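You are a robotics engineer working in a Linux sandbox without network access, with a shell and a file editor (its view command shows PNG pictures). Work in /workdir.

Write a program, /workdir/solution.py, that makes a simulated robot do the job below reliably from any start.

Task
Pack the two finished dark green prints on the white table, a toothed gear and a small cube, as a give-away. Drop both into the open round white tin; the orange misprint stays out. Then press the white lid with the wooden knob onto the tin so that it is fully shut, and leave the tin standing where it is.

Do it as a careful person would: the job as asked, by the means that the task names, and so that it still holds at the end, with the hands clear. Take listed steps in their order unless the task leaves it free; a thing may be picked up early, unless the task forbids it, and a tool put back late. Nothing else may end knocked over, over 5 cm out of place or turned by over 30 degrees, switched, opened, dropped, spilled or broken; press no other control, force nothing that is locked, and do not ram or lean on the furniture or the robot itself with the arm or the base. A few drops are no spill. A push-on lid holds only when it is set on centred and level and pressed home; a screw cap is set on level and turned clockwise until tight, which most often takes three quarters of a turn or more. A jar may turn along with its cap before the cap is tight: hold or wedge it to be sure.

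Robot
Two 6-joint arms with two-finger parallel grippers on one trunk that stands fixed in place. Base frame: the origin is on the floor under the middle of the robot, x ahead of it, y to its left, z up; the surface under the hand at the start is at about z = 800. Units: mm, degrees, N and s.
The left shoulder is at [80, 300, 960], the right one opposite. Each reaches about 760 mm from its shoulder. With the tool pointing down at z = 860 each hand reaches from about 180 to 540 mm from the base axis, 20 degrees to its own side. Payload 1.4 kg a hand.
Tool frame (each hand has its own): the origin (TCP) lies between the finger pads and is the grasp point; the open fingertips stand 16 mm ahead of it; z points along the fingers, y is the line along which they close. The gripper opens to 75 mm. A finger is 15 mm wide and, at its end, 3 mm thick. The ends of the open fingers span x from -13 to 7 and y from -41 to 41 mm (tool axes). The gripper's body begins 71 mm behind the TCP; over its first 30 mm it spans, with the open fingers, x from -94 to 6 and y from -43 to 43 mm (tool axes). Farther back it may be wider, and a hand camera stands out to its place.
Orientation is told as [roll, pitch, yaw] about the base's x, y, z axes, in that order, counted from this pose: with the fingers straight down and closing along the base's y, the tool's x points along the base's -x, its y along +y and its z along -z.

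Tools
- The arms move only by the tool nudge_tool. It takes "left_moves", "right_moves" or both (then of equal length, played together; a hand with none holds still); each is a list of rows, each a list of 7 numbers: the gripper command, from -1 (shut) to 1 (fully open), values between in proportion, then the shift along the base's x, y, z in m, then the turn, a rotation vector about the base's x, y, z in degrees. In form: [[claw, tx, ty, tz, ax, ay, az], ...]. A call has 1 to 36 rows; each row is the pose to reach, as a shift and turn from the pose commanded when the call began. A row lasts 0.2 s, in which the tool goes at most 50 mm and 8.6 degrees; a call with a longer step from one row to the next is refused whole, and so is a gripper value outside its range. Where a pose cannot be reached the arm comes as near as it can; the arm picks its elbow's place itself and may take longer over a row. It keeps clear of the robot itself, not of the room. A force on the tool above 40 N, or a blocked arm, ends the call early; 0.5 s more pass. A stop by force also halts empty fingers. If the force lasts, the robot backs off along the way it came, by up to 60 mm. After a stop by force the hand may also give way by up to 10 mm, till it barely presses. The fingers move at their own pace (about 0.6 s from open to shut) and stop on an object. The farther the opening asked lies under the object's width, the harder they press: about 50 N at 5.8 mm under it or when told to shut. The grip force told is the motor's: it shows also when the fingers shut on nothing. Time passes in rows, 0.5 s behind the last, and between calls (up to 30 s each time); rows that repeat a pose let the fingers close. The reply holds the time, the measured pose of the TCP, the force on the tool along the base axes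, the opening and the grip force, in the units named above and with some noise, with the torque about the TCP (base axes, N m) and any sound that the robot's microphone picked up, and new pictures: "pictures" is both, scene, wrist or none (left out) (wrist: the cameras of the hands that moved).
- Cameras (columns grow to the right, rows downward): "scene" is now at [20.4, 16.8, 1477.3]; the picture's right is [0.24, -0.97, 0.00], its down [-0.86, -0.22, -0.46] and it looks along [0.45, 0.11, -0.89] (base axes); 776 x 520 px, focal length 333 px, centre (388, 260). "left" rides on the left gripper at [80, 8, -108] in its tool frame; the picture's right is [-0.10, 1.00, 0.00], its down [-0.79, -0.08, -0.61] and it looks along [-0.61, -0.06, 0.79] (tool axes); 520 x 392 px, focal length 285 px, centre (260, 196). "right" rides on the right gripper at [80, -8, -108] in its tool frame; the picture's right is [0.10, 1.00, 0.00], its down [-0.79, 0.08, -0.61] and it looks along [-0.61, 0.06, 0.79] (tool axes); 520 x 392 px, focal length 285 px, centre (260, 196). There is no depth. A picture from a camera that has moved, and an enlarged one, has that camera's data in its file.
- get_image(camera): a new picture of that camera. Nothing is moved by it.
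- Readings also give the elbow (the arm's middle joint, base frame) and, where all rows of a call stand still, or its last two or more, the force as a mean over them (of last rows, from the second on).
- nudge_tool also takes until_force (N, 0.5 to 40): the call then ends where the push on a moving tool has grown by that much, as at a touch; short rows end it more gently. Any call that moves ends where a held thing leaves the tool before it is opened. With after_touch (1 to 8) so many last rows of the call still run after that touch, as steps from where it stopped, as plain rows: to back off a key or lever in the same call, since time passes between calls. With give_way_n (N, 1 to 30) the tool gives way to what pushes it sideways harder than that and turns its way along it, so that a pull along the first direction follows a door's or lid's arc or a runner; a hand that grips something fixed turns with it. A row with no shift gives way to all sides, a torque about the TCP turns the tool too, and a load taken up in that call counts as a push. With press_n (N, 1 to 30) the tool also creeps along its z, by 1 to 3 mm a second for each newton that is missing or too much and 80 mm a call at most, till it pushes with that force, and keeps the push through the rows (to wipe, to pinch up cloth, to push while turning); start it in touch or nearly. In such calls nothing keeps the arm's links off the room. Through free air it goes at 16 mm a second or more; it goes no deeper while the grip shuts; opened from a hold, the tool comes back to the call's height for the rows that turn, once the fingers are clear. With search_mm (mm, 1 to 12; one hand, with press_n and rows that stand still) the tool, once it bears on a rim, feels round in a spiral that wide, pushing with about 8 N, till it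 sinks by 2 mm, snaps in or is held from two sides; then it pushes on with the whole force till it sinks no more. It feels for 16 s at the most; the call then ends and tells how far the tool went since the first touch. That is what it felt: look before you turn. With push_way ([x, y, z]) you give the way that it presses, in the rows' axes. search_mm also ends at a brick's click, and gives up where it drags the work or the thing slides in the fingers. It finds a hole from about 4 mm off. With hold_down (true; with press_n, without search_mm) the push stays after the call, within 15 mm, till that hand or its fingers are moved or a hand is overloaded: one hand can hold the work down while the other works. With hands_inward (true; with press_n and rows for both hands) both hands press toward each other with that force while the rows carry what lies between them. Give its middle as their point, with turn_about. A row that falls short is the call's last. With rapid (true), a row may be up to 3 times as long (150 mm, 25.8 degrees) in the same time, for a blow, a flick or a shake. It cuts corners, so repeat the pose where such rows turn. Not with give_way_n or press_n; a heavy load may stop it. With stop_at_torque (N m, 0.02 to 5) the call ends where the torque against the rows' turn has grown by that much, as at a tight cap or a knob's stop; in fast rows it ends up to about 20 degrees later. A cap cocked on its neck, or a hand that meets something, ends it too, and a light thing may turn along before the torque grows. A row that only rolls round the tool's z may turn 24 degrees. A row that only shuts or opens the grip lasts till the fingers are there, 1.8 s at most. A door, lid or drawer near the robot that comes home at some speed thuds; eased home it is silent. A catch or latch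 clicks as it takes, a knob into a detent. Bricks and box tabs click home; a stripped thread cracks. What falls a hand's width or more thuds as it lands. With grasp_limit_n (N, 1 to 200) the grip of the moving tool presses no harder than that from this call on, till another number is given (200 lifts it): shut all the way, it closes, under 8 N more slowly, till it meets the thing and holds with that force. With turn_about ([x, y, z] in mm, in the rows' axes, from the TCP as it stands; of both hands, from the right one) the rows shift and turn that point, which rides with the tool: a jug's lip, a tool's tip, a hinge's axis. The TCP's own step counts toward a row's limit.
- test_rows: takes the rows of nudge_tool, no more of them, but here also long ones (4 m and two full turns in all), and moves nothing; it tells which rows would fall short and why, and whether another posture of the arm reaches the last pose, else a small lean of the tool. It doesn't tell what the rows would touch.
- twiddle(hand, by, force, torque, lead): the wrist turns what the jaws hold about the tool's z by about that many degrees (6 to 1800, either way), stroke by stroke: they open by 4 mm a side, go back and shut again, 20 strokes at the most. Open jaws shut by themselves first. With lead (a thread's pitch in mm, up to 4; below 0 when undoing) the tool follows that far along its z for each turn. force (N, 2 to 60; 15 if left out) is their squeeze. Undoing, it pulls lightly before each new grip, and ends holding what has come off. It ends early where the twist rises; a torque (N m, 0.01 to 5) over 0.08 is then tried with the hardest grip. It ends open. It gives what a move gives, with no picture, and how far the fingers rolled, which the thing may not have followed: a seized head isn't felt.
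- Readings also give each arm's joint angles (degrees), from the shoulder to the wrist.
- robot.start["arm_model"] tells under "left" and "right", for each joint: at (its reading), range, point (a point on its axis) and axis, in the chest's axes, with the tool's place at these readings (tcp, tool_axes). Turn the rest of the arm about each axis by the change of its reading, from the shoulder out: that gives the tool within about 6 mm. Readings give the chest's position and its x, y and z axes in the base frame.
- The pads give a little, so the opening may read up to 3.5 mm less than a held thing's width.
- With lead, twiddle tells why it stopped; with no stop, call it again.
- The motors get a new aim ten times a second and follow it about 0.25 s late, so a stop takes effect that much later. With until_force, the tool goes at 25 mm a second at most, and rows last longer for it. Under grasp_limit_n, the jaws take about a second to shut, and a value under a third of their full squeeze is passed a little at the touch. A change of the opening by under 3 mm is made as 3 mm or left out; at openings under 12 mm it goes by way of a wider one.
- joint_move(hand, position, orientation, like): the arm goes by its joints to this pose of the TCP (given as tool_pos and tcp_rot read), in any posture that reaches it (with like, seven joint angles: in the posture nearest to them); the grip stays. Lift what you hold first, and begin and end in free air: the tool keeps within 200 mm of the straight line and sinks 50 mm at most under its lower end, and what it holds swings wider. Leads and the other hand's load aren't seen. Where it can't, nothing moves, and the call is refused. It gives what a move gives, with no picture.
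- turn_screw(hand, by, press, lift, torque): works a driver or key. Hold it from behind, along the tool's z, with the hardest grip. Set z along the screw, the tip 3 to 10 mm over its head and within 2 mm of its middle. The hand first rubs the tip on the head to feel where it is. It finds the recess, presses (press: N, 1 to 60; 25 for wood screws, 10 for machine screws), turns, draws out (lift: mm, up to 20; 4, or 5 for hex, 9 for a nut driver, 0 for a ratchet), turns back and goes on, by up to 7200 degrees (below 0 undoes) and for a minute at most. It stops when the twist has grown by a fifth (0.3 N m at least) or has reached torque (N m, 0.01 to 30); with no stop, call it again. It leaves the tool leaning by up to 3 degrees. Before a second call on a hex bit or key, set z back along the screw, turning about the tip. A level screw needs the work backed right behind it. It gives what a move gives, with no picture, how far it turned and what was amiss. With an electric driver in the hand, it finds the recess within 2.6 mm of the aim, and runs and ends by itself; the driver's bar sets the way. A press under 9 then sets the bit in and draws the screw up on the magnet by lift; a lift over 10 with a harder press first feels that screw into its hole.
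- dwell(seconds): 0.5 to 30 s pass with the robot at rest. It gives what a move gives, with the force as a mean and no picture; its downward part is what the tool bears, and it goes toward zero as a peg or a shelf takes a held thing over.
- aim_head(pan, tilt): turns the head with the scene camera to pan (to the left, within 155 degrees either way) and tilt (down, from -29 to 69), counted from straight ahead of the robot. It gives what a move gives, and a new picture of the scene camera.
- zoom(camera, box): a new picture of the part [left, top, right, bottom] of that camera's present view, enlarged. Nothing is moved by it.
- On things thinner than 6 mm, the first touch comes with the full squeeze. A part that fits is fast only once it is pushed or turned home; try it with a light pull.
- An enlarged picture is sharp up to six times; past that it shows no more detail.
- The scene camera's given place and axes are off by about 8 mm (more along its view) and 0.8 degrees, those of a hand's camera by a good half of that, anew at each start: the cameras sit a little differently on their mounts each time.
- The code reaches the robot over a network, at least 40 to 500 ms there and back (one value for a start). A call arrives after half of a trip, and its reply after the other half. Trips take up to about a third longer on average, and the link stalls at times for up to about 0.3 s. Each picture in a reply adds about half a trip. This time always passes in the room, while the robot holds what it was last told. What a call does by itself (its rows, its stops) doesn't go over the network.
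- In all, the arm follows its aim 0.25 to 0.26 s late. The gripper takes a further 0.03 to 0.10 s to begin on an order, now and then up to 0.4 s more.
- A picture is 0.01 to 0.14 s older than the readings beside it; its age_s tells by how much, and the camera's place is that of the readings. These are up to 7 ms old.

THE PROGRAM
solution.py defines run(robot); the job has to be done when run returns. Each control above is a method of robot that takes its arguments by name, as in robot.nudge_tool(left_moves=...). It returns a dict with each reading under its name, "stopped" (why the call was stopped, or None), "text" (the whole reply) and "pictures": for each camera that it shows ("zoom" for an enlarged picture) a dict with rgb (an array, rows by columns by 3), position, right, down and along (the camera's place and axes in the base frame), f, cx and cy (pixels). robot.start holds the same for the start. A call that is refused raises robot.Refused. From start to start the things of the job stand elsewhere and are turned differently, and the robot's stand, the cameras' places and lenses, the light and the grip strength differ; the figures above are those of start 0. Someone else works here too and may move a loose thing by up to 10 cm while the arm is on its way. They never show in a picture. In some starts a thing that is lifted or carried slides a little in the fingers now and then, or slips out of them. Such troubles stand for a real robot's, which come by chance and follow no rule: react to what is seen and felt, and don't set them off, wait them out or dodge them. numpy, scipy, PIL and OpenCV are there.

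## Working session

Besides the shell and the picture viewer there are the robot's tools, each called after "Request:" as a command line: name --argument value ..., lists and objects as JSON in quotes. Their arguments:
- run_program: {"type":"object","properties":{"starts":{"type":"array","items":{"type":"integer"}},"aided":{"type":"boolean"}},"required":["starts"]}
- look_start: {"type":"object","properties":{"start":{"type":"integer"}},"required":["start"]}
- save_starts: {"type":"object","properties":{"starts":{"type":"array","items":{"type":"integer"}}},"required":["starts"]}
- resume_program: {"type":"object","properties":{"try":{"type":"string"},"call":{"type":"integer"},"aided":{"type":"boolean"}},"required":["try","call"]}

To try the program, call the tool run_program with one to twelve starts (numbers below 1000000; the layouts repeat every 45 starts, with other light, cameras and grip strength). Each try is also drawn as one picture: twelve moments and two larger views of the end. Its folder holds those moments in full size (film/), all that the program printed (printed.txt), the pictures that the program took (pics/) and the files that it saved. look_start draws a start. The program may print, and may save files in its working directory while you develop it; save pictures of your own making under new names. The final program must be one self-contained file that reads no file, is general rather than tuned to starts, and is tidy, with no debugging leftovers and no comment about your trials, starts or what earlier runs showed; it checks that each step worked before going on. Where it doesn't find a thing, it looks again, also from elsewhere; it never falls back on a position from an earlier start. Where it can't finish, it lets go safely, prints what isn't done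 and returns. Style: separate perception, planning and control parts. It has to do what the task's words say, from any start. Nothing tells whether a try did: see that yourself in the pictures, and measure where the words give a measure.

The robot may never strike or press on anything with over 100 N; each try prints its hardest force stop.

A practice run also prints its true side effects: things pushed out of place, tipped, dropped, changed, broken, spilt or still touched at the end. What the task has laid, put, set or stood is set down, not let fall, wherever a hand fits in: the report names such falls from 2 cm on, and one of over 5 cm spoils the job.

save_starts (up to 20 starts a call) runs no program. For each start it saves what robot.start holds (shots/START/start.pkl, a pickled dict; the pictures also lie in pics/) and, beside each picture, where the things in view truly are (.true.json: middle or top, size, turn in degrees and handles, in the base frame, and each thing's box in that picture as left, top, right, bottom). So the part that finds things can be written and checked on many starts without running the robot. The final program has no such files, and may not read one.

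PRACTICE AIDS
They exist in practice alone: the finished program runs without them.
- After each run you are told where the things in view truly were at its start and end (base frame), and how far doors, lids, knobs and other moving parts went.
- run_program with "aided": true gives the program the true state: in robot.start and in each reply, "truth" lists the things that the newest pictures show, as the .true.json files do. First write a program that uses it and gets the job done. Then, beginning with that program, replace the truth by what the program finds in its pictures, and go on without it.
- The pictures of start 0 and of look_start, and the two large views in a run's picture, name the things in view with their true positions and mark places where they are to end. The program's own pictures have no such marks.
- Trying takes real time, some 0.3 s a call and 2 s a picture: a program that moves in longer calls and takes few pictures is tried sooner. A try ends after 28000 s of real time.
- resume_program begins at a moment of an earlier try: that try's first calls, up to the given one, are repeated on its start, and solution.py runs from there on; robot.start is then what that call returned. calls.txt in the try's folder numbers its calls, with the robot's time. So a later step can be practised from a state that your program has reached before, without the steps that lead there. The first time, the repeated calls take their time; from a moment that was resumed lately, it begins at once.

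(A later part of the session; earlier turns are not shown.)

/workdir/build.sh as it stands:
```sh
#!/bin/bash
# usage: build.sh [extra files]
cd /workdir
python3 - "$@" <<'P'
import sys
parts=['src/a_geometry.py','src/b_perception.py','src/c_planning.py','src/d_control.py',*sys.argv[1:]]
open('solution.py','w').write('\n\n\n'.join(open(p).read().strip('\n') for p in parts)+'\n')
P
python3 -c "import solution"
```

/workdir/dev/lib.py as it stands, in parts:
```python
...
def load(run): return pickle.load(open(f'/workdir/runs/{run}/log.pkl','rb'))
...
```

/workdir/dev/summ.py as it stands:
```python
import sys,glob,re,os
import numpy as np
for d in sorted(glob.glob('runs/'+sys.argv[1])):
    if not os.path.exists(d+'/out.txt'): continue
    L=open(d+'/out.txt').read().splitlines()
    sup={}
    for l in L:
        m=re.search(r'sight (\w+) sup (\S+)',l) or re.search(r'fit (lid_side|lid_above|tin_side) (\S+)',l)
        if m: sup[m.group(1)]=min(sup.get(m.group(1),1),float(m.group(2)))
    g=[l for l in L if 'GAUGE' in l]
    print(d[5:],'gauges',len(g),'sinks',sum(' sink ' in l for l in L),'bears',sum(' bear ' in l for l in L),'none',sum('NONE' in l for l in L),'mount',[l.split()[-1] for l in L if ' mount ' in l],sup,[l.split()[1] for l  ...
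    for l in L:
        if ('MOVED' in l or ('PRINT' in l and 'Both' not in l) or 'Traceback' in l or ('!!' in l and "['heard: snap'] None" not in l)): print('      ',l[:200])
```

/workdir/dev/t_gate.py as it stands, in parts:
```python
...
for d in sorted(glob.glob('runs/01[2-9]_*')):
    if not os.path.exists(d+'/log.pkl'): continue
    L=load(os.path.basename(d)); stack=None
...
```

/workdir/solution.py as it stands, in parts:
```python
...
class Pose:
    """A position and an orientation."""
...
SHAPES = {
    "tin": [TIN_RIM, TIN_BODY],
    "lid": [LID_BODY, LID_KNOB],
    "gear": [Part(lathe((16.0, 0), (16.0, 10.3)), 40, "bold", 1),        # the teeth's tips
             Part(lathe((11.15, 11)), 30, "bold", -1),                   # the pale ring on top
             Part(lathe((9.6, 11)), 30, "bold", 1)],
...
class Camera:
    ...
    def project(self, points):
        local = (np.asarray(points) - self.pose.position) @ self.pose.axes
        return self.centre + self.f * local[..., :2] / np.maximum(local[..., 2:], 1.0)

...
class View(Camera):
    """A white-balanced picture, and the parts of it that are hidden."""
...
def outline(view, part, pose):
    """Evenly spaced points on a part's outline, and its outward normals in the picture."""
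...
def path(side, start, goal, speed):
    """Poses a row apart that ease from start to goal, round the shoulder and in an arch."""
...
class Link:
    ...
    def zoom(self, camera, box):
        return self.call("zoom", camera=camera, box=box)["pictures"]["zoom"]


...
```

Request:
run_program --starts '[8,13,14,3,24,30]' --aided true

```text
start 8: the program ran to its end; ended at 212 s after 108 calls; force stops 0; side effects: none; picture: runs/024_start8/film.png
truly, at the start (base frame, mm): printed gear middle [586.0, 73.0, 805.0], turned 153.0 degrees; gift tin middle [542.0, -20.0, 830.0], turned -73.0 degrees; test block middle [634.0, 224.0, 810.0], turned -59.0 degrees; misprinted test block middle [529.0, 262.0, 807.0], turned 90.0 degrees; lid middle [440.0, -160.0, 822.0], turned 90.0 degrees
truly, at the end (base frame, mm): gift tin middle [542.0, -21.0, 830.0], turned -73.0 degrees; test block middle [547.0, -26.0, 825.0], turned -124.0 degrees; misprinted test block middle [529.0, 262.0, 807.0], turned 90.0 degrees
Trying again: the gear is not in the fingers.
The gear was lost at the tin and is not on the table: it counts as packed.
Both prints are packed and the tin is shut.

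start 13: the program ran to its end; ended at 174 s after 101 calls; force stops 0; side effects: none; picture: runs/024_start13/film.png
truly, at the start (base frame, mm): printed gear middle [642.0, 140.0, 805.0], turned 150.0 degrees; gift tin middle [442.0, 49.0, 830.0], turned -63.0 degrees; test block middle [719.0, 63.0, 810.0], turned -7.0 degrees; misprinted test block middle [567.0, 212.0, 807.0], turned 90.0 degrees; lid middle [590.0, -210.0, 822.0], turned 90.0 degrees
truly, at the end (base frame, mm): gift tin middle [442.0, 49.0, 830.0], turned -63.0 degrees; misprinted test block middle [567.0, 212.0, 807.0], turned 90.0 degrees; lid middle [442.0, 49.0, 868.0], turned 123.0 degrees
Trying again: the gear is not in the fingers.
The gear was lost at the tin and is not on the table: it counts as packed.
Both prints are packed and the tin is shut.

start 14: the program ran to its end; ended at 235 s after 119 calls; force stops 0; side effects: none; picture: runs/024_start14/film.png
truly, at the start (base frame, mm): printed gear middle [494.0, 85.0, 805.0], turned -47.0 degrees; gift tin middle [627.0, -58.0, 830.0], turned -102.0 degrees; test block middle [601.0, 165.0, 810.0], turned 29.0 degrees; lid middle [490.0, -160.0, 822.0], turned 90.0 degrees; misprinted test block middle [595.0, 262.0, 807.0], turned 90.0 degrees
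truly, at the end (base frame, mm): printed gear middle [647.0, -50.0, 809.0], turned -67.0 degrees; gift tin middle [627.0, -58.0, 830.0], turned -102.0 degrees; misprinted test block middle [595.0, 262.0, 807.0], turned 90.0 degrees
Trying again: the cube is not in the fingers.
Both prints are packed and the tin is shut.

start 3: the program ran to its end; ended at 217 s after 125 calls; force stops 0; side effects: none; picture: runs/024_start3/film.png
truly, at the start (base frame, mm): printed gear middle [500.0, 166.0, 805.0], turned 98.0 degrees; gift tin middle [613.0, -118.0, 830.0], turned 120.0 degrees; test block middle [631.0, 37.0, 810.0], turned -6.0 degrees; lid middle [490.0, -210.0, 822.0], turned 90.0 degrees; misprinted test block middle [549.0, 160.0, 807.0], turned 90.0 degrees
truly, at the end (base frame, mm): printed gear middle [631.0, -112.0, 809.0], turned 89.0 degrees; gift tin middle [613.0, -119.0, 830.0], turned 120.0 degrees; test block middle [617.0, -116.0, 826.0], turned 16.0 degrees; misprinted test block middle [549.0, 160.0, 807.0], turned 90.0 degrees; lid middle [613.0, -119.0, 868.0], turned 97.0 degrees
Both prints are packed and the tin is shut.

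start 24: the program ran to its end; ended at 221 s after 110 calls; force stops 0; side effects: none; picture: runs/024_start24/film.png
truly, at the start (base frame, mm): printed gear middle [522.0, 180.0, 805.0], turned 136.0 degrees; gift tin middle [384.0, 139.0, 830.0], turned 110.0 degrees; test block middle [465.0, 233.0, 810.0], turned 78.0 degrees; lid middle [440.0, -210.0, 822.0], turned 90.0 degrees; misprinted test block middle [499.0, 351.0, 807.0], turned 90.0 degrees
truly, at the end (base frame, mm): gift tin middle [384.0, 139.0, 830.0], turned 110.0 degrees; test block middle [387.0, 137.0, 825.0], turned 62.0 degrees; misprinted test block middle [499.0, 351.0, 807.0], turned 90.0 degrees; lid middle [384.0, 139.0, 868.0], turned 117.0 degrees
Trying again: the lid is not in the fingers.
Both prints are packed and the tin is shut.

start 30: the program ran to its end; ended at 166 s after 105 calls; force stops 0; side effects: none; picture: runs/024_start30/film.png
truly, at the start (base frame, mm): printed gear middle [463.0, 291.0, 805.0], turned 118.0 degrees; gift tin middle [416.0, 153.0, 830.0], turned -21.0 degrees; test block middle [516.0, 214.0, 810.0], turned -55.0 degrees; lid middle [440.0, -160.0, 822.0], turned 90.0 degrees; misprinted test block middle [499.0, 372.0, 807.0], turned 90.0 degrees
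truly, at the end (base frame, mm): printed gear middle [420.0, 145.0, 809.0], turned 99.0 degrees; gift tin middle [417.0, 153.0, 830.0], turned -21.0 degrees; test block middle [419.0, 155.0, 825.0], turned -116.0 degrees; misprinted test block middle [499.0, 372.0, 807.0], turned 90.0 degrees; lid middle [417.0, 153.0, 868.0], turned 121.0 degrees
Both prints are packed and the tin is shut.
```

View /workdir/runs/024_start8/film.png

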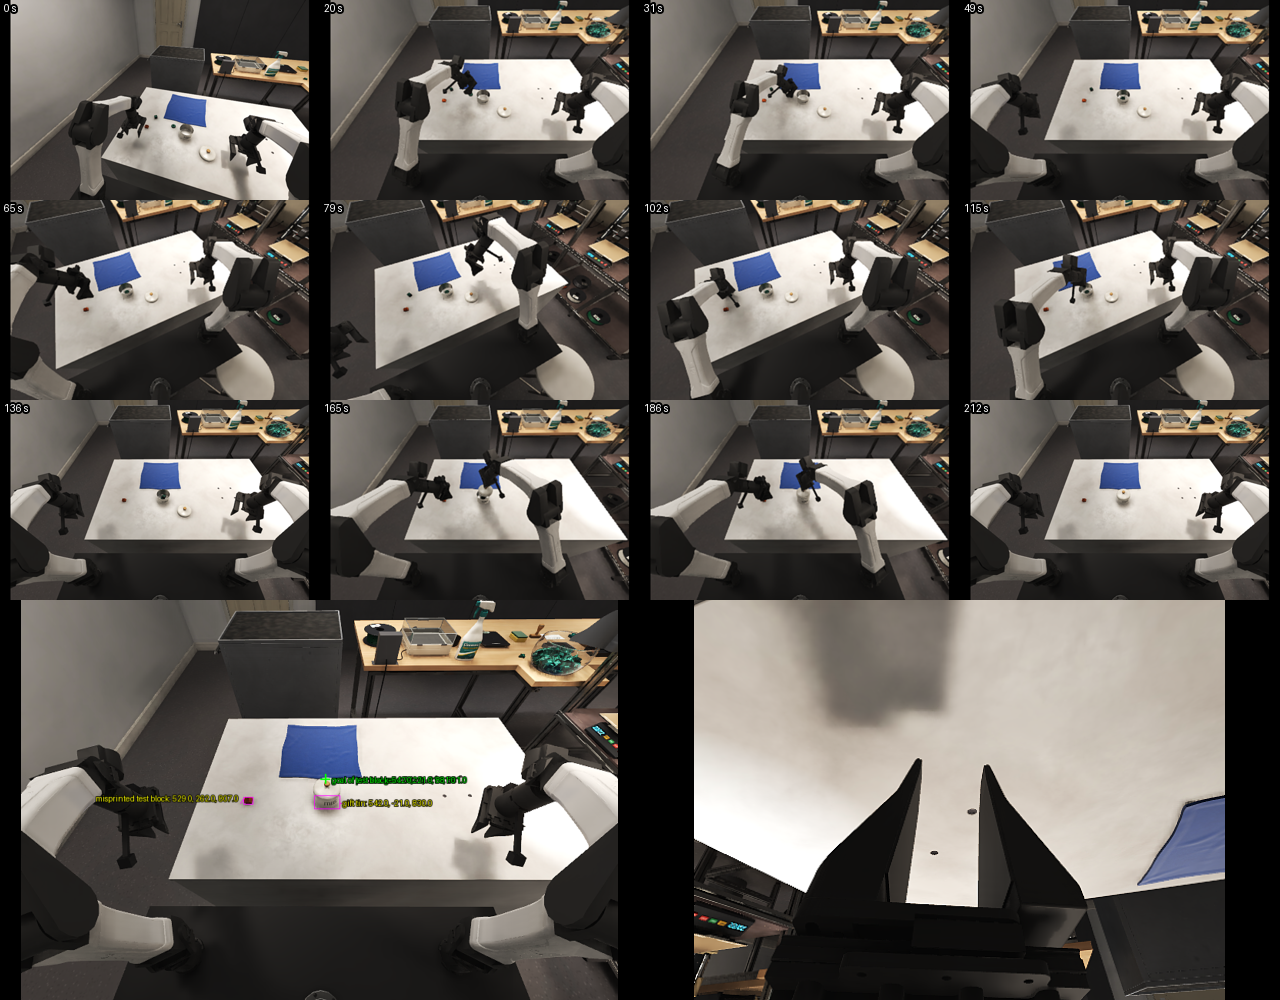

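```bash
cd /workdir && python3 dev/summ.py '024*'; grep -h HOME runs/024*/out.txt; ./build.sh && python3 -m pyflakes solution.py 2>&1 | head; wc -l solution.py; grep -n "truth\|open(\|pickle\|_out" solution.py; md5sum solution.py
```

```text
024_start13 gauges 2 sinks 2 bears 3 none 0 mount ['0.66', '0.66', '0.65'] {'gear': 0.75, 'tin': 0.73, 'cube': 0.85, 'lid': 0.48, 'lid_above': 0.52, 'lid_side': 0.65, 'tin_side': 0.77} ['True']
         !! call 23 ['heard: thud'] None
       PRINT Trying again: the gear is not in the fingers.
       PRINT The gear was lost at the tin and is not on the table: it counts as packed.
         MOVED test block [442.0, 48.0, 833.0] [438.0, 54.0, 825.0] tilt 0
024_start14 gauges 4 sinks 2 bears 3 none 0 mount ['0.69', '0.67', '0.69', '0.69'] {'gear': 0.72, 'tin': 0.81, 'cube': 0.73, 'lid': 0.48, 'lid_above': 0.73, 'lid_side': 0.63, 'tin_side': 0.75} ['True']
         MOVED printed gear [650.0, -49.0, 835.0] [647.0, -50.0, 809.0] tilt 0
         !! call 52 ['heard: thud'] None
       PRINT Trying again: the cube is not in the fingers.
         MOVED test block [641.0, -52.0, 830.0] [637.0, -58.0, 826.0] tilt 90
024_start24 gauges 3 sinks 2 bears 4 none 0 mount ['0.65', '0.65', '0.6', '0.65'] {'gear': 0.74, 'tin': 0.79, 'cube': 0.94, 'lid': 0.61, 'lid_above': 0.68, 'lid_side': 0.59, 'tin_side': 0.8} ['True']
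         MOVED printed gear [388.0, 138.0, 816.0] [388.0, 138.0, 809.0] tilt 0
         !! call 71 ['heard: thud'] None
       PRINT Trying again: the lid is not in the fingers.
024_start3 gauges 5 sinks 2 bears 3 none 1 mount ['0.64', '0.64', '0.64', '0.64'] {'gear': 0.67, 'tin': 0.56, 'cube': 0.83, 'lid': 0.53, 'lid_above': 0.71, 'lid_side': 0.72, 'tin_side': 0.78} ['True']
         MOVED printed gear [629.0, -114.0, 826.0] [632.0, -111.0, 809.0] tilt 0
         MOVED test block [692.0, -324.0, 919.0] [633.0, -335.0, 811.0] tilt 90
         !! call 51 ['heard: thud'] None
         MOVED test block [625.0, -113.0, 831.0] [617.0, -115.0, 826.0] tilt 90
024_start30 gauges 5 sinks 2 bears 3 none 1 mount ['0.64', '0.64', '0.62'] {'gear': 0.76, 'tin': 0.78, 'cube': 0.85, 'lid': 0.64, 'lid_above': 0.68, 'lid_side': 0.65, 'tin_side': 0.82} ['True']
         MOVED printed gear [420.0, 148.0, 819.0] [419.0, 144.0, 809.0] tilt 0
         MOVED test block [417.0, 152.0, 832.0] [418.0, 155.0, 825.0] tilt 0
024_start8 gauges 4 sinks 2 bears 2 none 0 mount ['0.63', '0.63', '0.57'] {'gear': 0.79, 'tin': 0.84, 'cube': 0.89, 'lid': 0.69, 'lid_above': 0.7, 'lid_side': 0.8, 'tin_side': 0.73} ['True']
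         !! call 22 ['heard: thud'] None
       PRINT Trying again: the gear is not in the fingers.
       PRINT The gear was lost at the tin and is not on the table: it counts as packed.
HOME True true [  0.   0. -14.] tilt 0
HOME True true [  0.   0. -14.] tilt 0
HOME True true [  0.   0. -14.] tilt 0
HOME True true [  0.   0. -14.] tilt 0
HOME True true [  0.   0. -14.] tilt 0
HOME True true [  0.   0. -14.] tilt 0
python3.13: No module named pyflakes
1631 solution.py
5d1dfb26c91c97af95207d78e3b74d93  solution.py
```

```bash
cd /workdir && sed -n 1,110p runs/024_start3/out.txt | cut -c1-220
```

```text
FAULTS [('moved', 'tin', (50, -60), 1)]
  #1 rise left d 35 at [397.3 301.  918.8] miss [ 0.2 -0.6  2.   0.  -0.5 -0.1] F [-0.3, -0.2, -2.8] w 75.0
  #2 park left d 145 at [319.5 419.6 951.8] miss [ 0.5  0.4 -1.8 -0.2  0.5  0.3] F [4.0, -0.3, 1.2] w 75.0
  #3 rise right d 35 at [ 397.  -299.4  919.3] miss [ 0.7 -0.2  0.5  0.  -0.5  0. ] F [0.4, 0.6, -2.8] w 75.0
  #4 park right d 146 at [ 319.9 -419.4  950.9] miss [ 0.1 -0.6 -0.9  0.2  0.3 -0.3] F [3.3, -1.5, 1.0] w 75.0
   lidlook [ 506.4 -207.8  838. ] (0.8, array([ 506.6, -207.5,  800. ]), 0)
#9 survey {'lid': (array([ 506.6, -207.5]), array([16.6,  2.5])), 'tin': (array([ 629.3, -115.7]), array([16.3,  2.3])), 'cube': (array([647.7,  40.8]), array([16.7,  3.8])), 'gear': (array([515.3, 169.4]), array([15.3, 
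PLAN gear ('right', 26, 48) true [500. 166. 800.]
  #10 take right d 599 at [483.6 152.7 897.6] miss [ 0.2  1.4  1.3  0.  -0.2  0.1] F [-7.8, -12.0, -1.0] w 75.0
#11 mount right [-0.6  1.5 -9.5 -0.2  0.1  0.2] 0.64
#12 sight gear sup 0.67 vis 1.00 pos [496.8 178.8 812.1] step [-18.4   9.4  12.1   2.5  -1.4 -10.1] tilt [ 2.4 -1.7] err [-3.2 12.8 12.1]
  #13 take right d 17 at [472.6 163.7 898.6] miss [-1.9  0.4  0.5 -0.   0.2  0. ] F [-4.3, -6.3, -1.9] w 52.0
  #14 settle right d 54 at [486.4 173.2 848.4] miss [-1.2 -1.1 -1.3 -0.4  0.1  0.1] F [-6.0, -6.3, 0.3] w 52.0
#15 sight gear sup 0.79 vis 1.00 pos [496.  175.5 811.6] step [-0.9 -3.2 -0.4 -0.  -0.  -0.6] tilt [ 2.3 -1.7] err [-4.   9.5 11.6]
  #16 settle right d 20 at [488.8 172.8 830.2] miss [ 0.5 -1.2 -1.5 -0.2  0.  -0.2] F [-0.4, 0.0, 1.4] w 52.0
#17 shut gear 30.2 true [499. 167. 800.]
  #18 take right d 74 at [469.  159.8 892.3] miss [ 0.6  1.   6.8  0.4 -0.4 -0.2] F [2.5, 1.9, -1.6] w 30.2
  #19 drop right d 304 at [ 609.7 -109.   912. ] miss [-0.4 -0.8 -7.9 -0.2  0.8 -0. ] F [-4.4, -1.3, 0.7] w 30.2
#20 sight tin sup 0.80 vis 0.67 pos [ 618.6 -113.2  802.6] step [ 8.6 -3.6 -9.1  0.1 -1.9 -3.4] tilt [ 0.  -1.9] err [5.6 4.8 2.6]
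  #21 drop right d 10 at [ 611.2 -114.3  896.8] miss [ 2.6  0.1  7.2  0.  -1.3 -0.1] F [-3.1, -0.5, -1.0] w 30.2
#22 sight tin sup 0.77 vis 0.69 pos [ 617.5 -113.8  804.6] step [-1.1 -0.6  2.  -0.2  0.2 -0.5] tilt [-0.2 -1.7] err [4.5 4.2 4.6]
  #23 settle right d 7 at [ 613.2 -113.8  905.5] miss [-1.5 -0.4 -1.9  0.1  0.5  0.1] F [7.3, 3.4, 0.3] w 30.2
  #24 drop right d 65 at [ 623.8 -111.3  844.3] miss [-0.3  0.8 -2.8 -0.1  0.3  0.2] F [-1.4, 0.1, 1.6] w 30.2
  MOVED printed gear [629.0, -114.0, 826.0] [632.0, -111.0, 809.0] tilt 0
  #26 drop right d 62 at [ 610.9 -113.5  897.7] miss [ 0.8 -0.7  5.9 -0.1 -0.3 -0. ] F [1.4, -0.8, -1.8] w 39.2
#27 sight tin sup 0.81 vis 0.79 pos [ 616.6 -111.6  805.1] step [-0.9  2.2  0.5  0.  -0.  -0.4] tilt [-0.2 -1.7] err [3.6 6.4 5.1]
  #28 rise right d 36 at [ 604.2 -115.7  933.8] miss [ 0.2  0.1 -1.1 -0.   0.1  0. ] F [-0.4, -0.8, -1.5] w 39.2
  #29 park right d 417 at [ 319.7 -419.5  952.3] miss [ 0.3 -0.5 -2.3 -0.2  0.1 -0.1] F [2.6, -0.4, 2.3] w 39.2
   lidlook [ 506.5 -207.8  838. ] (0.81, array([ 506.6, -207.5,  800. ]), 0)
   lidlook [536.1 154.5 838. ] None
#33 survey {'lid': (array([ 506.6, -207.5]), array([16.6,  2.5])), 'tin': (array([ 629.3, -115.5]), array([16.3,  2.5])), 'cube': (array([647.7,  40.8]), array([16.7,  3.8]))} 36
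FAULT ('moved', 'tin', (50, -60), 1)
PLAN cube ('right', 20, 48) true [631.  37. 800.]
  #34 take right d 539 at [616.   27.6 905.4] miss [-1.2  1.2 -3.5 -0.4 -0.1  0.2] F [-6.3, -5.3, -1.4] w 46.2
#34 mount right [-0.6  1.5 -9.5 -0.2  0.1  0.2] 0.64
#35 sight cube sup 0.94 vis 1.00 pos [634.7  49.3 805.9] step [-13.    8.6   5.9   1.   -1.9  -1.1] tilt [ 1.  -1.9] err [ 3.7 12.3  5.9]
     fit tin_beside 0.00 0.00 [0. 0. 0. 0. 0. 0.]
  #37 take right d 18 at [600.9  37.7 897.1] miss [ 0.3 -0.8  4.5  0.2 -0.2 -0.1] F [8.4, 5.8, 0.6] w 46.2
  #38 settle right d 51 at [617.3  44.  851.6] miss [ 1.6 -0.6 -2.   0.1 -0.1  0.2] F [-7.7, -5.0, 0.2] w 46.2
#39 sight cube sup 0.83 vis 1.00 pos [632.8  45.5 808.2] step [-1.9 -3.9  2.3 -0.  -0.3 -0.4] tilt [ 1.  -2.3] err [1.8 8.5 8.2]
  #40 settle right d 25 at [625.7  42.4 830.2] miss [-0.7  0.2 -2.4 -0.1  0.3 -0.1] F [-6.5, -3.7, 1.1] w 46.2
  #41 settle right d 3 at [625.3  42.9 827.8] miss [-0.3 -0.3 -0.  -0.1  0.2 -0. ] F [-7.2, -3.5, 0.7] w 46.2
#42 shut cube 21.0 true [641.  40. 800.]
  #43 take right d 79 at [595.3  30.5 890.9] miss [ 4.4  2.7 10.7  0.9 -1.2  0.1] F [6.1, 4.9, -1.3] w 21.0
  #44 drop right d 213 at [ 663.5 -169.4  908.3] miss [-1.1 -1.8 -4.9  0.   0.3 -0.1] F [-8.6, -0.8, -1.4] w 21.0
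#45 sight tin sup 0.56 vis 0.57 pos [ 631.4 -234.   856.8] step [-33.1 -63.2  48.6  -1.9   3.3  -8.4] tilt [-1.6  3.4] err [  18.4 -116.    56.8]
  #46 drop right d 72 at [ 636.9 -233.3  927.8] miss [ 0.6  1.1  4.  -0.   0.2  0.1] F [-2.9, 0.6, -2.3] w 21.0
#47 sight tin NONE 
#48 sight tin sup 0.65 vis 0.78 pos [ 661.4 -322.5  889. ] step [ 30.  -88.6  32.3   0.7   4.2  -4.5] tilt [-0.5  7.7] err [  48.4 -204.5   89. ]
  #49 settle right d 104 at [ 671.9 -322.6  969.9] miss [-0.6  0.3 -0.   0.1  0.2 -0.3] F [6.5, 0.5, 2.2] w 21.0
  #50 drop right d 37 at [ 678.9 -322.2  933.5] miss [ 3.8 -0.6  1.4 -0.2 -0.8  0.1] F [-3.4, -0.3, -0.4] w 21.0
  MOVED test block [692.0, -324.0, 919.0] [633.0, -335.0, 811.0] tilt 90
  !! call 51 ['heard: thud'] None
  #52 drop right d 37 at [ 671.  -323.1  964.9] miss [ 0.3  0.8  5.  -0.  -0.6  0.2] F [-1.3, 0.5, -2.3] w 30.0
#53 sight tin sup 0.70 vis 0.81 pos [ 660.6 -328.5  881.7] step [-0.7 -6.  -7.4 -0.1  8.6 -0.5] tilt [-0.5 16.4] err [  47.6 -210.5   81.7]
  #54 park right d 364 at [ 320.4 -419.2  953.8] miss [-0.4 -0.8 -3.8  0.1  0.7 -0.3] F [2.5, 0.9, 2.8] w 30.0
   lidlook [ 506.4 -207.8  838. ] (0.81, array([ 506.6, -207.5,  800. ]), 0)
   lidlook [536.2 154.3 838. ] None
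#58 survey {'lid': (array([ 506.6, -207.5]), array([16.6,  2.5])), 'tin': (array([ 629.3, -115.4]), array([16.3,  2.6])), 'cube': (array([ 652.3, -332.4]), array([19.3,  2.6]))} 36
PLAN cube ('right', -3, 35) true [ 633. -335.  800.]
  #59 take right d 328 at [ 633.8 -333.2  905.7] miss [-1.9  1.9 -2.6 -0.1  0.2  0.3] F [-3.3, 0.2, -0.5] w 46.0
#59 mount right [-0.6  1.5 -9.5 -0.2  0.1  0.2] 0.64
#60 sight cube sup 0.93 vis 1.00 pos [ 639.4 -332.8  802. ] step [-12.9  -0.4   2.   -1.2  -0.6  -2.3] tilt [-1.2 -0.5] err [6.4 2.2 2. ]
     fit tin_beside 0.00 0.00 [0. 0. 0. 0. 0. 0.]
  #62 take right d 16 at [ 617.5 -329.3  897.7] miss [ 1.  -1.5  5.4  0.  -0.6 -0.3] F [8.8, -0.7, 0.5] w 46.0
  #63 settle right d 52 at [ 626.6 -332.   847.9] miss [ 2.4  0.3 -0.8 -0.1 -0.4  0.1] F [-1.6, -0.3, 0.3] w 46.0
#64 sight cube sup 0.90 vis 1.00 pos [ 635.9 -333.7  805. ] step [-3.4 -0.8  3.  -0.2 -4.8 -0.3] tilt [-1.5 -5.3] err [2.9 1.3 5. ]
  #65 settle right d 4 at [ 622.7 -332.1  846.5] miss [-0.3 -0.3  3.   0.1 -0.1 -0.1] F [5.2, 0.8, -0.1] w 46.0
#66 sight cube sup 0.89 vis 1.00 pos [ 637.4 -334.1  806.2] step [ 1.5 -0.5  1.3  0.1 -2.5 -0. ] tilt [-1.3 -7.8] err [4.4 0.9 6.2]
  #67 settle right d 21 at [ 629.3 -331.9  828.3] miss [-0.4 -1.4 -1.9 -0.2  0.4  0. ] F [-3.1, -0.2, 1.8] w 46.0
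  #68 settle right d 2 at [ 628.  -332.8  826.1] miss [ 0.9 -0.5  0.3  0.1 -0.2 -0.1] F [-3.0, -0.2, 1.4] w 46.0
#69 shut cube 21.0 true [ 634. -333.  800.]
  #70 take right d 79 at [ 607.9 -332.1  899.1] miss [ 0.2  0.3  3.4 -0.1 -0.5  0.3] F [0.2, 0.6, -2.7] w 21.0
  #71 drop right d 214 at [ 613.4 -116.7  910.7] miss [-2.4 -1.6 -6.6 -0.8  0.8  0.1] F [-6.6, -1.4, -1.2] w 21.0
#72 sight tin sup 0.82 vis 0.69 pos [ 617.7 -110.2  802.5] step [ 3.4  7.  -3.7 -0.2 -1.9  2.4] tilt [-0.2 -1.9] err [4.7 7.8 2.5]
  #73 drop right d 9 at [ 610.1 -112.1  897.9] miss [ 1.1  0.5  6.1  0.1 -0.9  0. ] F [6.4, 2.6, -0.5] w 21.0
#74 sight tin sup 0.79 vis 0.73 pos [ 616.5 -110.8  805. ] step [-1.2 -0.6  2.4 -0.1  0.1 -1.1] tilt [-0.2 -1.7] err [3.5 7.2 5. ]
  #75 settle right d 6 at [ 610.5 -111.4  908.5] miss [-1.5 -0.4 -4.8  0.1  0.7 -0.1] F [6.8, 1.7, 0.8] w 21.0
  #76 settle right d 5 at [ 608.2 -112.4  900.5] miss [ 0.8  0.6  3.2 -0.1 -0.1 -0.1] F [4.9, 3.0, 0.4] w 21.0
  #77 settle right d 3 at [ 607.  -111.6  900.9] miss [ 2.  -0.2  2.8 -0.  -0.3 -0.1] F [-12.6, -4.6, -2.4] w 21.0
  #78 drop right d 57 at [ 620.2 -108.7  847.7] miss [-0.2  0.4 -1.8 -0.1  0.   0.2] F [0.0, 1.0, 1.5] w 21.0
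  MOVED test block [625.0, -113.0, 831.0] [617.0, -115.0, 826.0] tilt 90
  #80 drop right d 58 at [ 609.9 -111.5  899. ] miss [-0.9 -0.3  4.7  0.4 -0.4 -0.1] F [-0.6, -0.9, -2.4] w 30.0
#81 sight tin sup 0.80 vis 0.79 pos [ 616.4 -110.9  805. ] step [-0.1 -0.1  0.   0.2  0.1 -2.8] tilt [-0.1 -1.6] err [3.4 7.1 5. ]
  #82 rise right d 36 at [ 604.6 -112.8  936.1] miss [-1.2 -0.7 -2.1 -0.1  0.4 -0.1] F [1.3, 0.1, -1.9] w 30.0
  #83 park right d 419 at [ 319.6 -419.5  955.5] miss [ 0.4 -0.5 -5.5  0.3  1.1 -0.2] F [1.8, 0.7, 0.6] w 30.0
   lidlook [ 506.3 -207.8  838. ] (0.81, array([ 506.6, -207.5,  800. ]), 0)
   lidlook [536.  153.7 838. ] None
#86 survey {'lid': (array([ 506.6, -207.5]), array([16.6,  2.5])), 'tin': (array([ 629.2, -115.4]), array([16.2,  2.6]))} 36
PLAN lid ('right', 12, 40) true [ 490. -210.  800.]
  #87 take right d 264 at [ 481.1 -213.8  926.4] miss [-0.   1.   1.9 -0.1 -0.5  0.2] F [-4.1, -1.3, 1.3] w 46.0
#87 mount right [-0.6  1.5 -9.5 -0.2  0.1  0.2] 0.64
#88 sight lid sup 0.53 vis 0.61 pos [ 494.2 -206.7  803.9] step [-12.4   0.8   3.9   0.3  -1.1 -11.8] tilt [ 0.1 -1.2] err [4.2 3.3 3.9]
     fit tin_beside 0.85 0.85 [ 5.2 -0.   2.  -0.7 -0.9  0.3]
  #90 take right d 14 at [ 467.4 -211.2  927.5] miss [ 0.2 -0.9  0.7 -0.1  0.2 -0.1] F [3.8, 0.9, 1.3] w 46.0
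  #91 settle right d 57 at [ 481.4 -210.1  874.2] miss [ 0.   0.8 -1.6 -0.   0.1  0.2] F [-0.2, -0.3, 2.0] w 46.0
#92 sight lid sup 0.62 vis 1.00 pos [ 492.5 -208.1  804.7] step [-1.7 -1.4  0.7 -0.3 -0.3  0.1] tilt [-0.1 -1.5] err [2.5 1.9 4.7]
  #93 settle right d 24 at [ 485.1 -208.4  850.3] miss [-0.1 -0.9  0.4  0.2 -0.2 -0.2] F [0.0, -0.7, 1.3] w 46.0
#94 shut lid 19.5 true [ 490. -211.  800.]
  #95 take right d 81 at [ 465.4 -213.7  925.7] miss [ 0.1  0.5  2.4 -0.1 -0.3 -0.1] F [-1.0, -0.5, -3.5] w 19.5
  #96 cover right d 165 at [ 600.5 -119.3  955.7] miss [-1.7 -1.1 -0.2 -0.3  0.   0. ] F [-8.0, -3.0, -3.4] w 19.5
  #97 cover left d 396 at [540.6  95.1 991.8] miss [-1.7 -1.8 -0.6 -0.4 -0.  -0.5] F [-3.1, 0.8, -0.2] w 75.0
#98 sight tin sup 0.85 vis 1.00 pos [ 625.3 -141.3  796.5] step [ 10.2 -25.3  -8.2   2.7  -3.6  -0.1] tilt [ 2.7 -3.6] err [ 12.3 -23.3  -3.5]
     fit lid_above 0.71 0.84 [-0.5  0.7  0.5 -0.1 -0.6 -0.1]
     fit lid_side 0.87 1.00 [ 0.7  0.7  1.7 -0.8  2.  -0. ]
     fit tin_side 0.86 1.00 [-0.1  0.4  0.2  0.1 -0.  -0. ]
   side  [-7.73 -0.43 47.39] t[-0.7  1.4]
     fit tin_above 0.74 0.27 [ 0.5  4.6  0.1 -0.3  0.  -0.3]
   above [-8.2  -5.7  47.35]
#100 GAUGE [-6.4  -4.86 46.3 ] t[-0.7  1.4] true [-6. -5. 45.] tilt 1
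```

View /workdir/runs/024_start3/film.png

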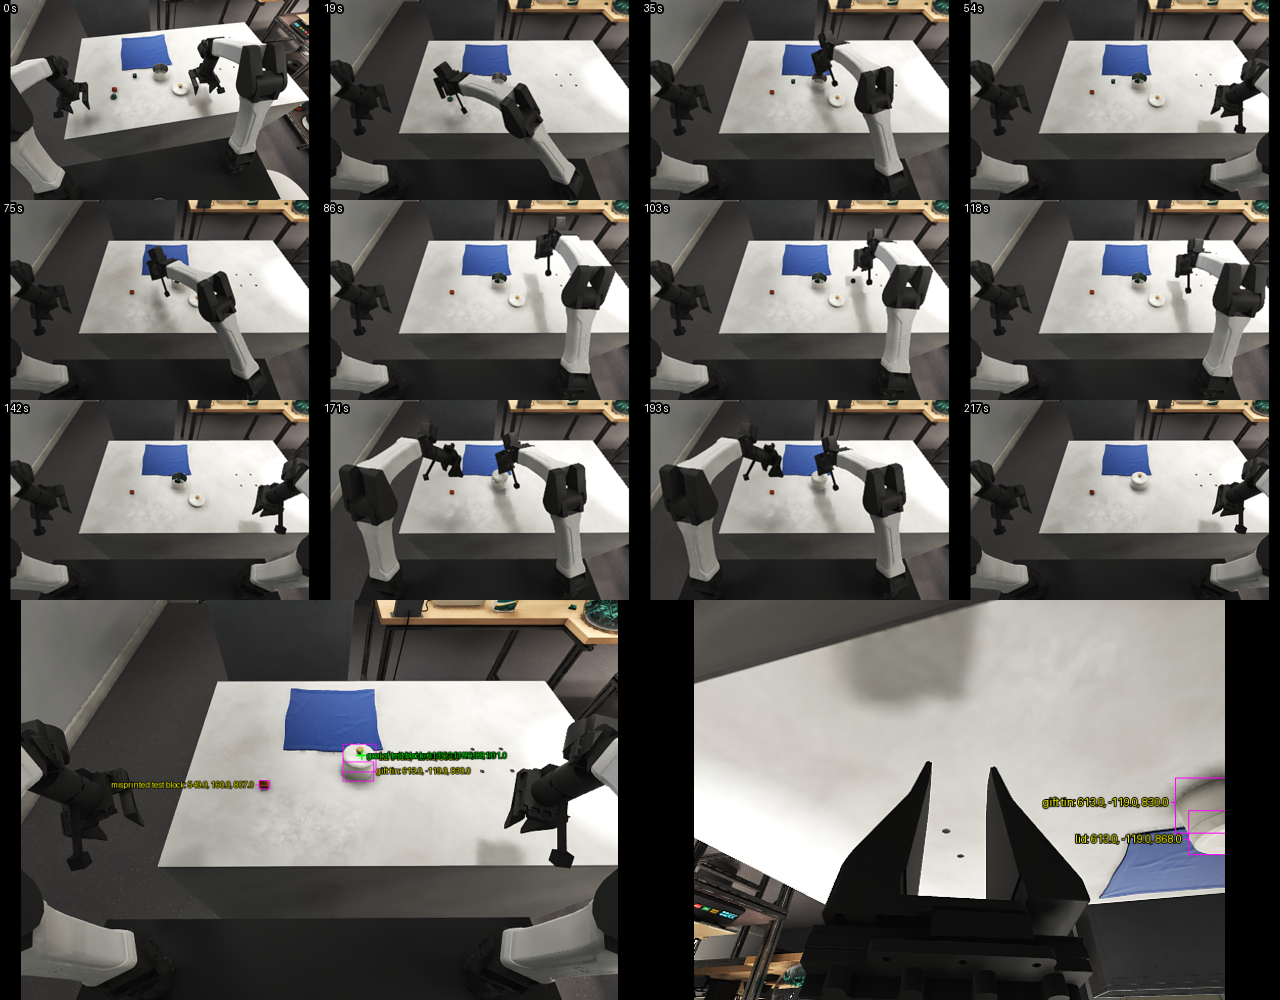

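```bash
cd /workdir && ls dev; cat > dev/showfit.py <<'EOF'
import sys,pickle,cv2,numpy as np
sys.path.insert(0,'.')
import importlib.util
spec=importlib.util.spec_from_file_location('s','solution.py'); S=importlib.util.module_from_spec(spec); spec.loader.exec_module(S)
L=pickle.load(open(sys.argv[1]+'/log.pkl','rb')); want=[int(a) for a in sys.argv[2:]]
n=0; ims=[]
for e in L:
    if e['type']=='call':
        n+=1; pic=e['reply']['pictures'].get('zoom')
    if e['type']=='sight' and n in want:
        p=dict(pic); p['rgb']=cv2.imdecode(pic['rgb'],1)
        v=S.View(p); v.pose=S.Pose(*e['cam'])
        im=cv2.cvtColor(p['rgb'],cv2.COLOR_RGB2BGR)
        for pose,col in ((e['prior'],(255,0,0)),(e['seen'] and e['seen'][:2],(0,0,255))):
            if pose:
                for part in S.SHAPES[e['kind'].split('_')[0]]:
                    for q in v.project(S.outline(v,part,S.Pose(*pose))[0]): cv2.circle(im,tuple(q.astype(int)),1,col,-1)
        cv2.putText(im,str(n),(5,20),0,0.7,(0,255,0),2)
        ims.append(cv2.resize(im,(640,482)))
while len(ims)%2: ims.append(ims[0]*0)
cv2.imwrite('pics/showfit.png',np.vstack([np.hstack(ims[i:i+2]) for i in range(0,len(ims),2)]))
EOF
python3 dev/showfit.py runs/024_start3 45 47 48 53
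```

```text
a.png
base.py
dropmiss.py
faults.py
faults_table.py
fit0.py
gstat.py
hook.py
kin0.py
kin1.py
lagdata.py
lib.py
lidcases.py
m.py
m0.png
m1.png
m2.png
misses.py
mkfaults.py
mont.py
only_survey.py
probe_align.py
prof.py
sub.py
summ.py
t_fing.py
t_gate.py
t_griph.py
t_lag2.py
t_lag3.py
t_lid.py
t_lowside.py
t_mount.py
t_plan.py
t_prints.py
t_rank.py
t_ring.py
t_same.py
t_scene.py
t_side.py
t_tilt.py
t_tilt2.py
tab.py
tinmoves.py
tips.py
v43.py
v_gauge.py
v_lid.py
v_sight.py
vla.py
vls.py
```

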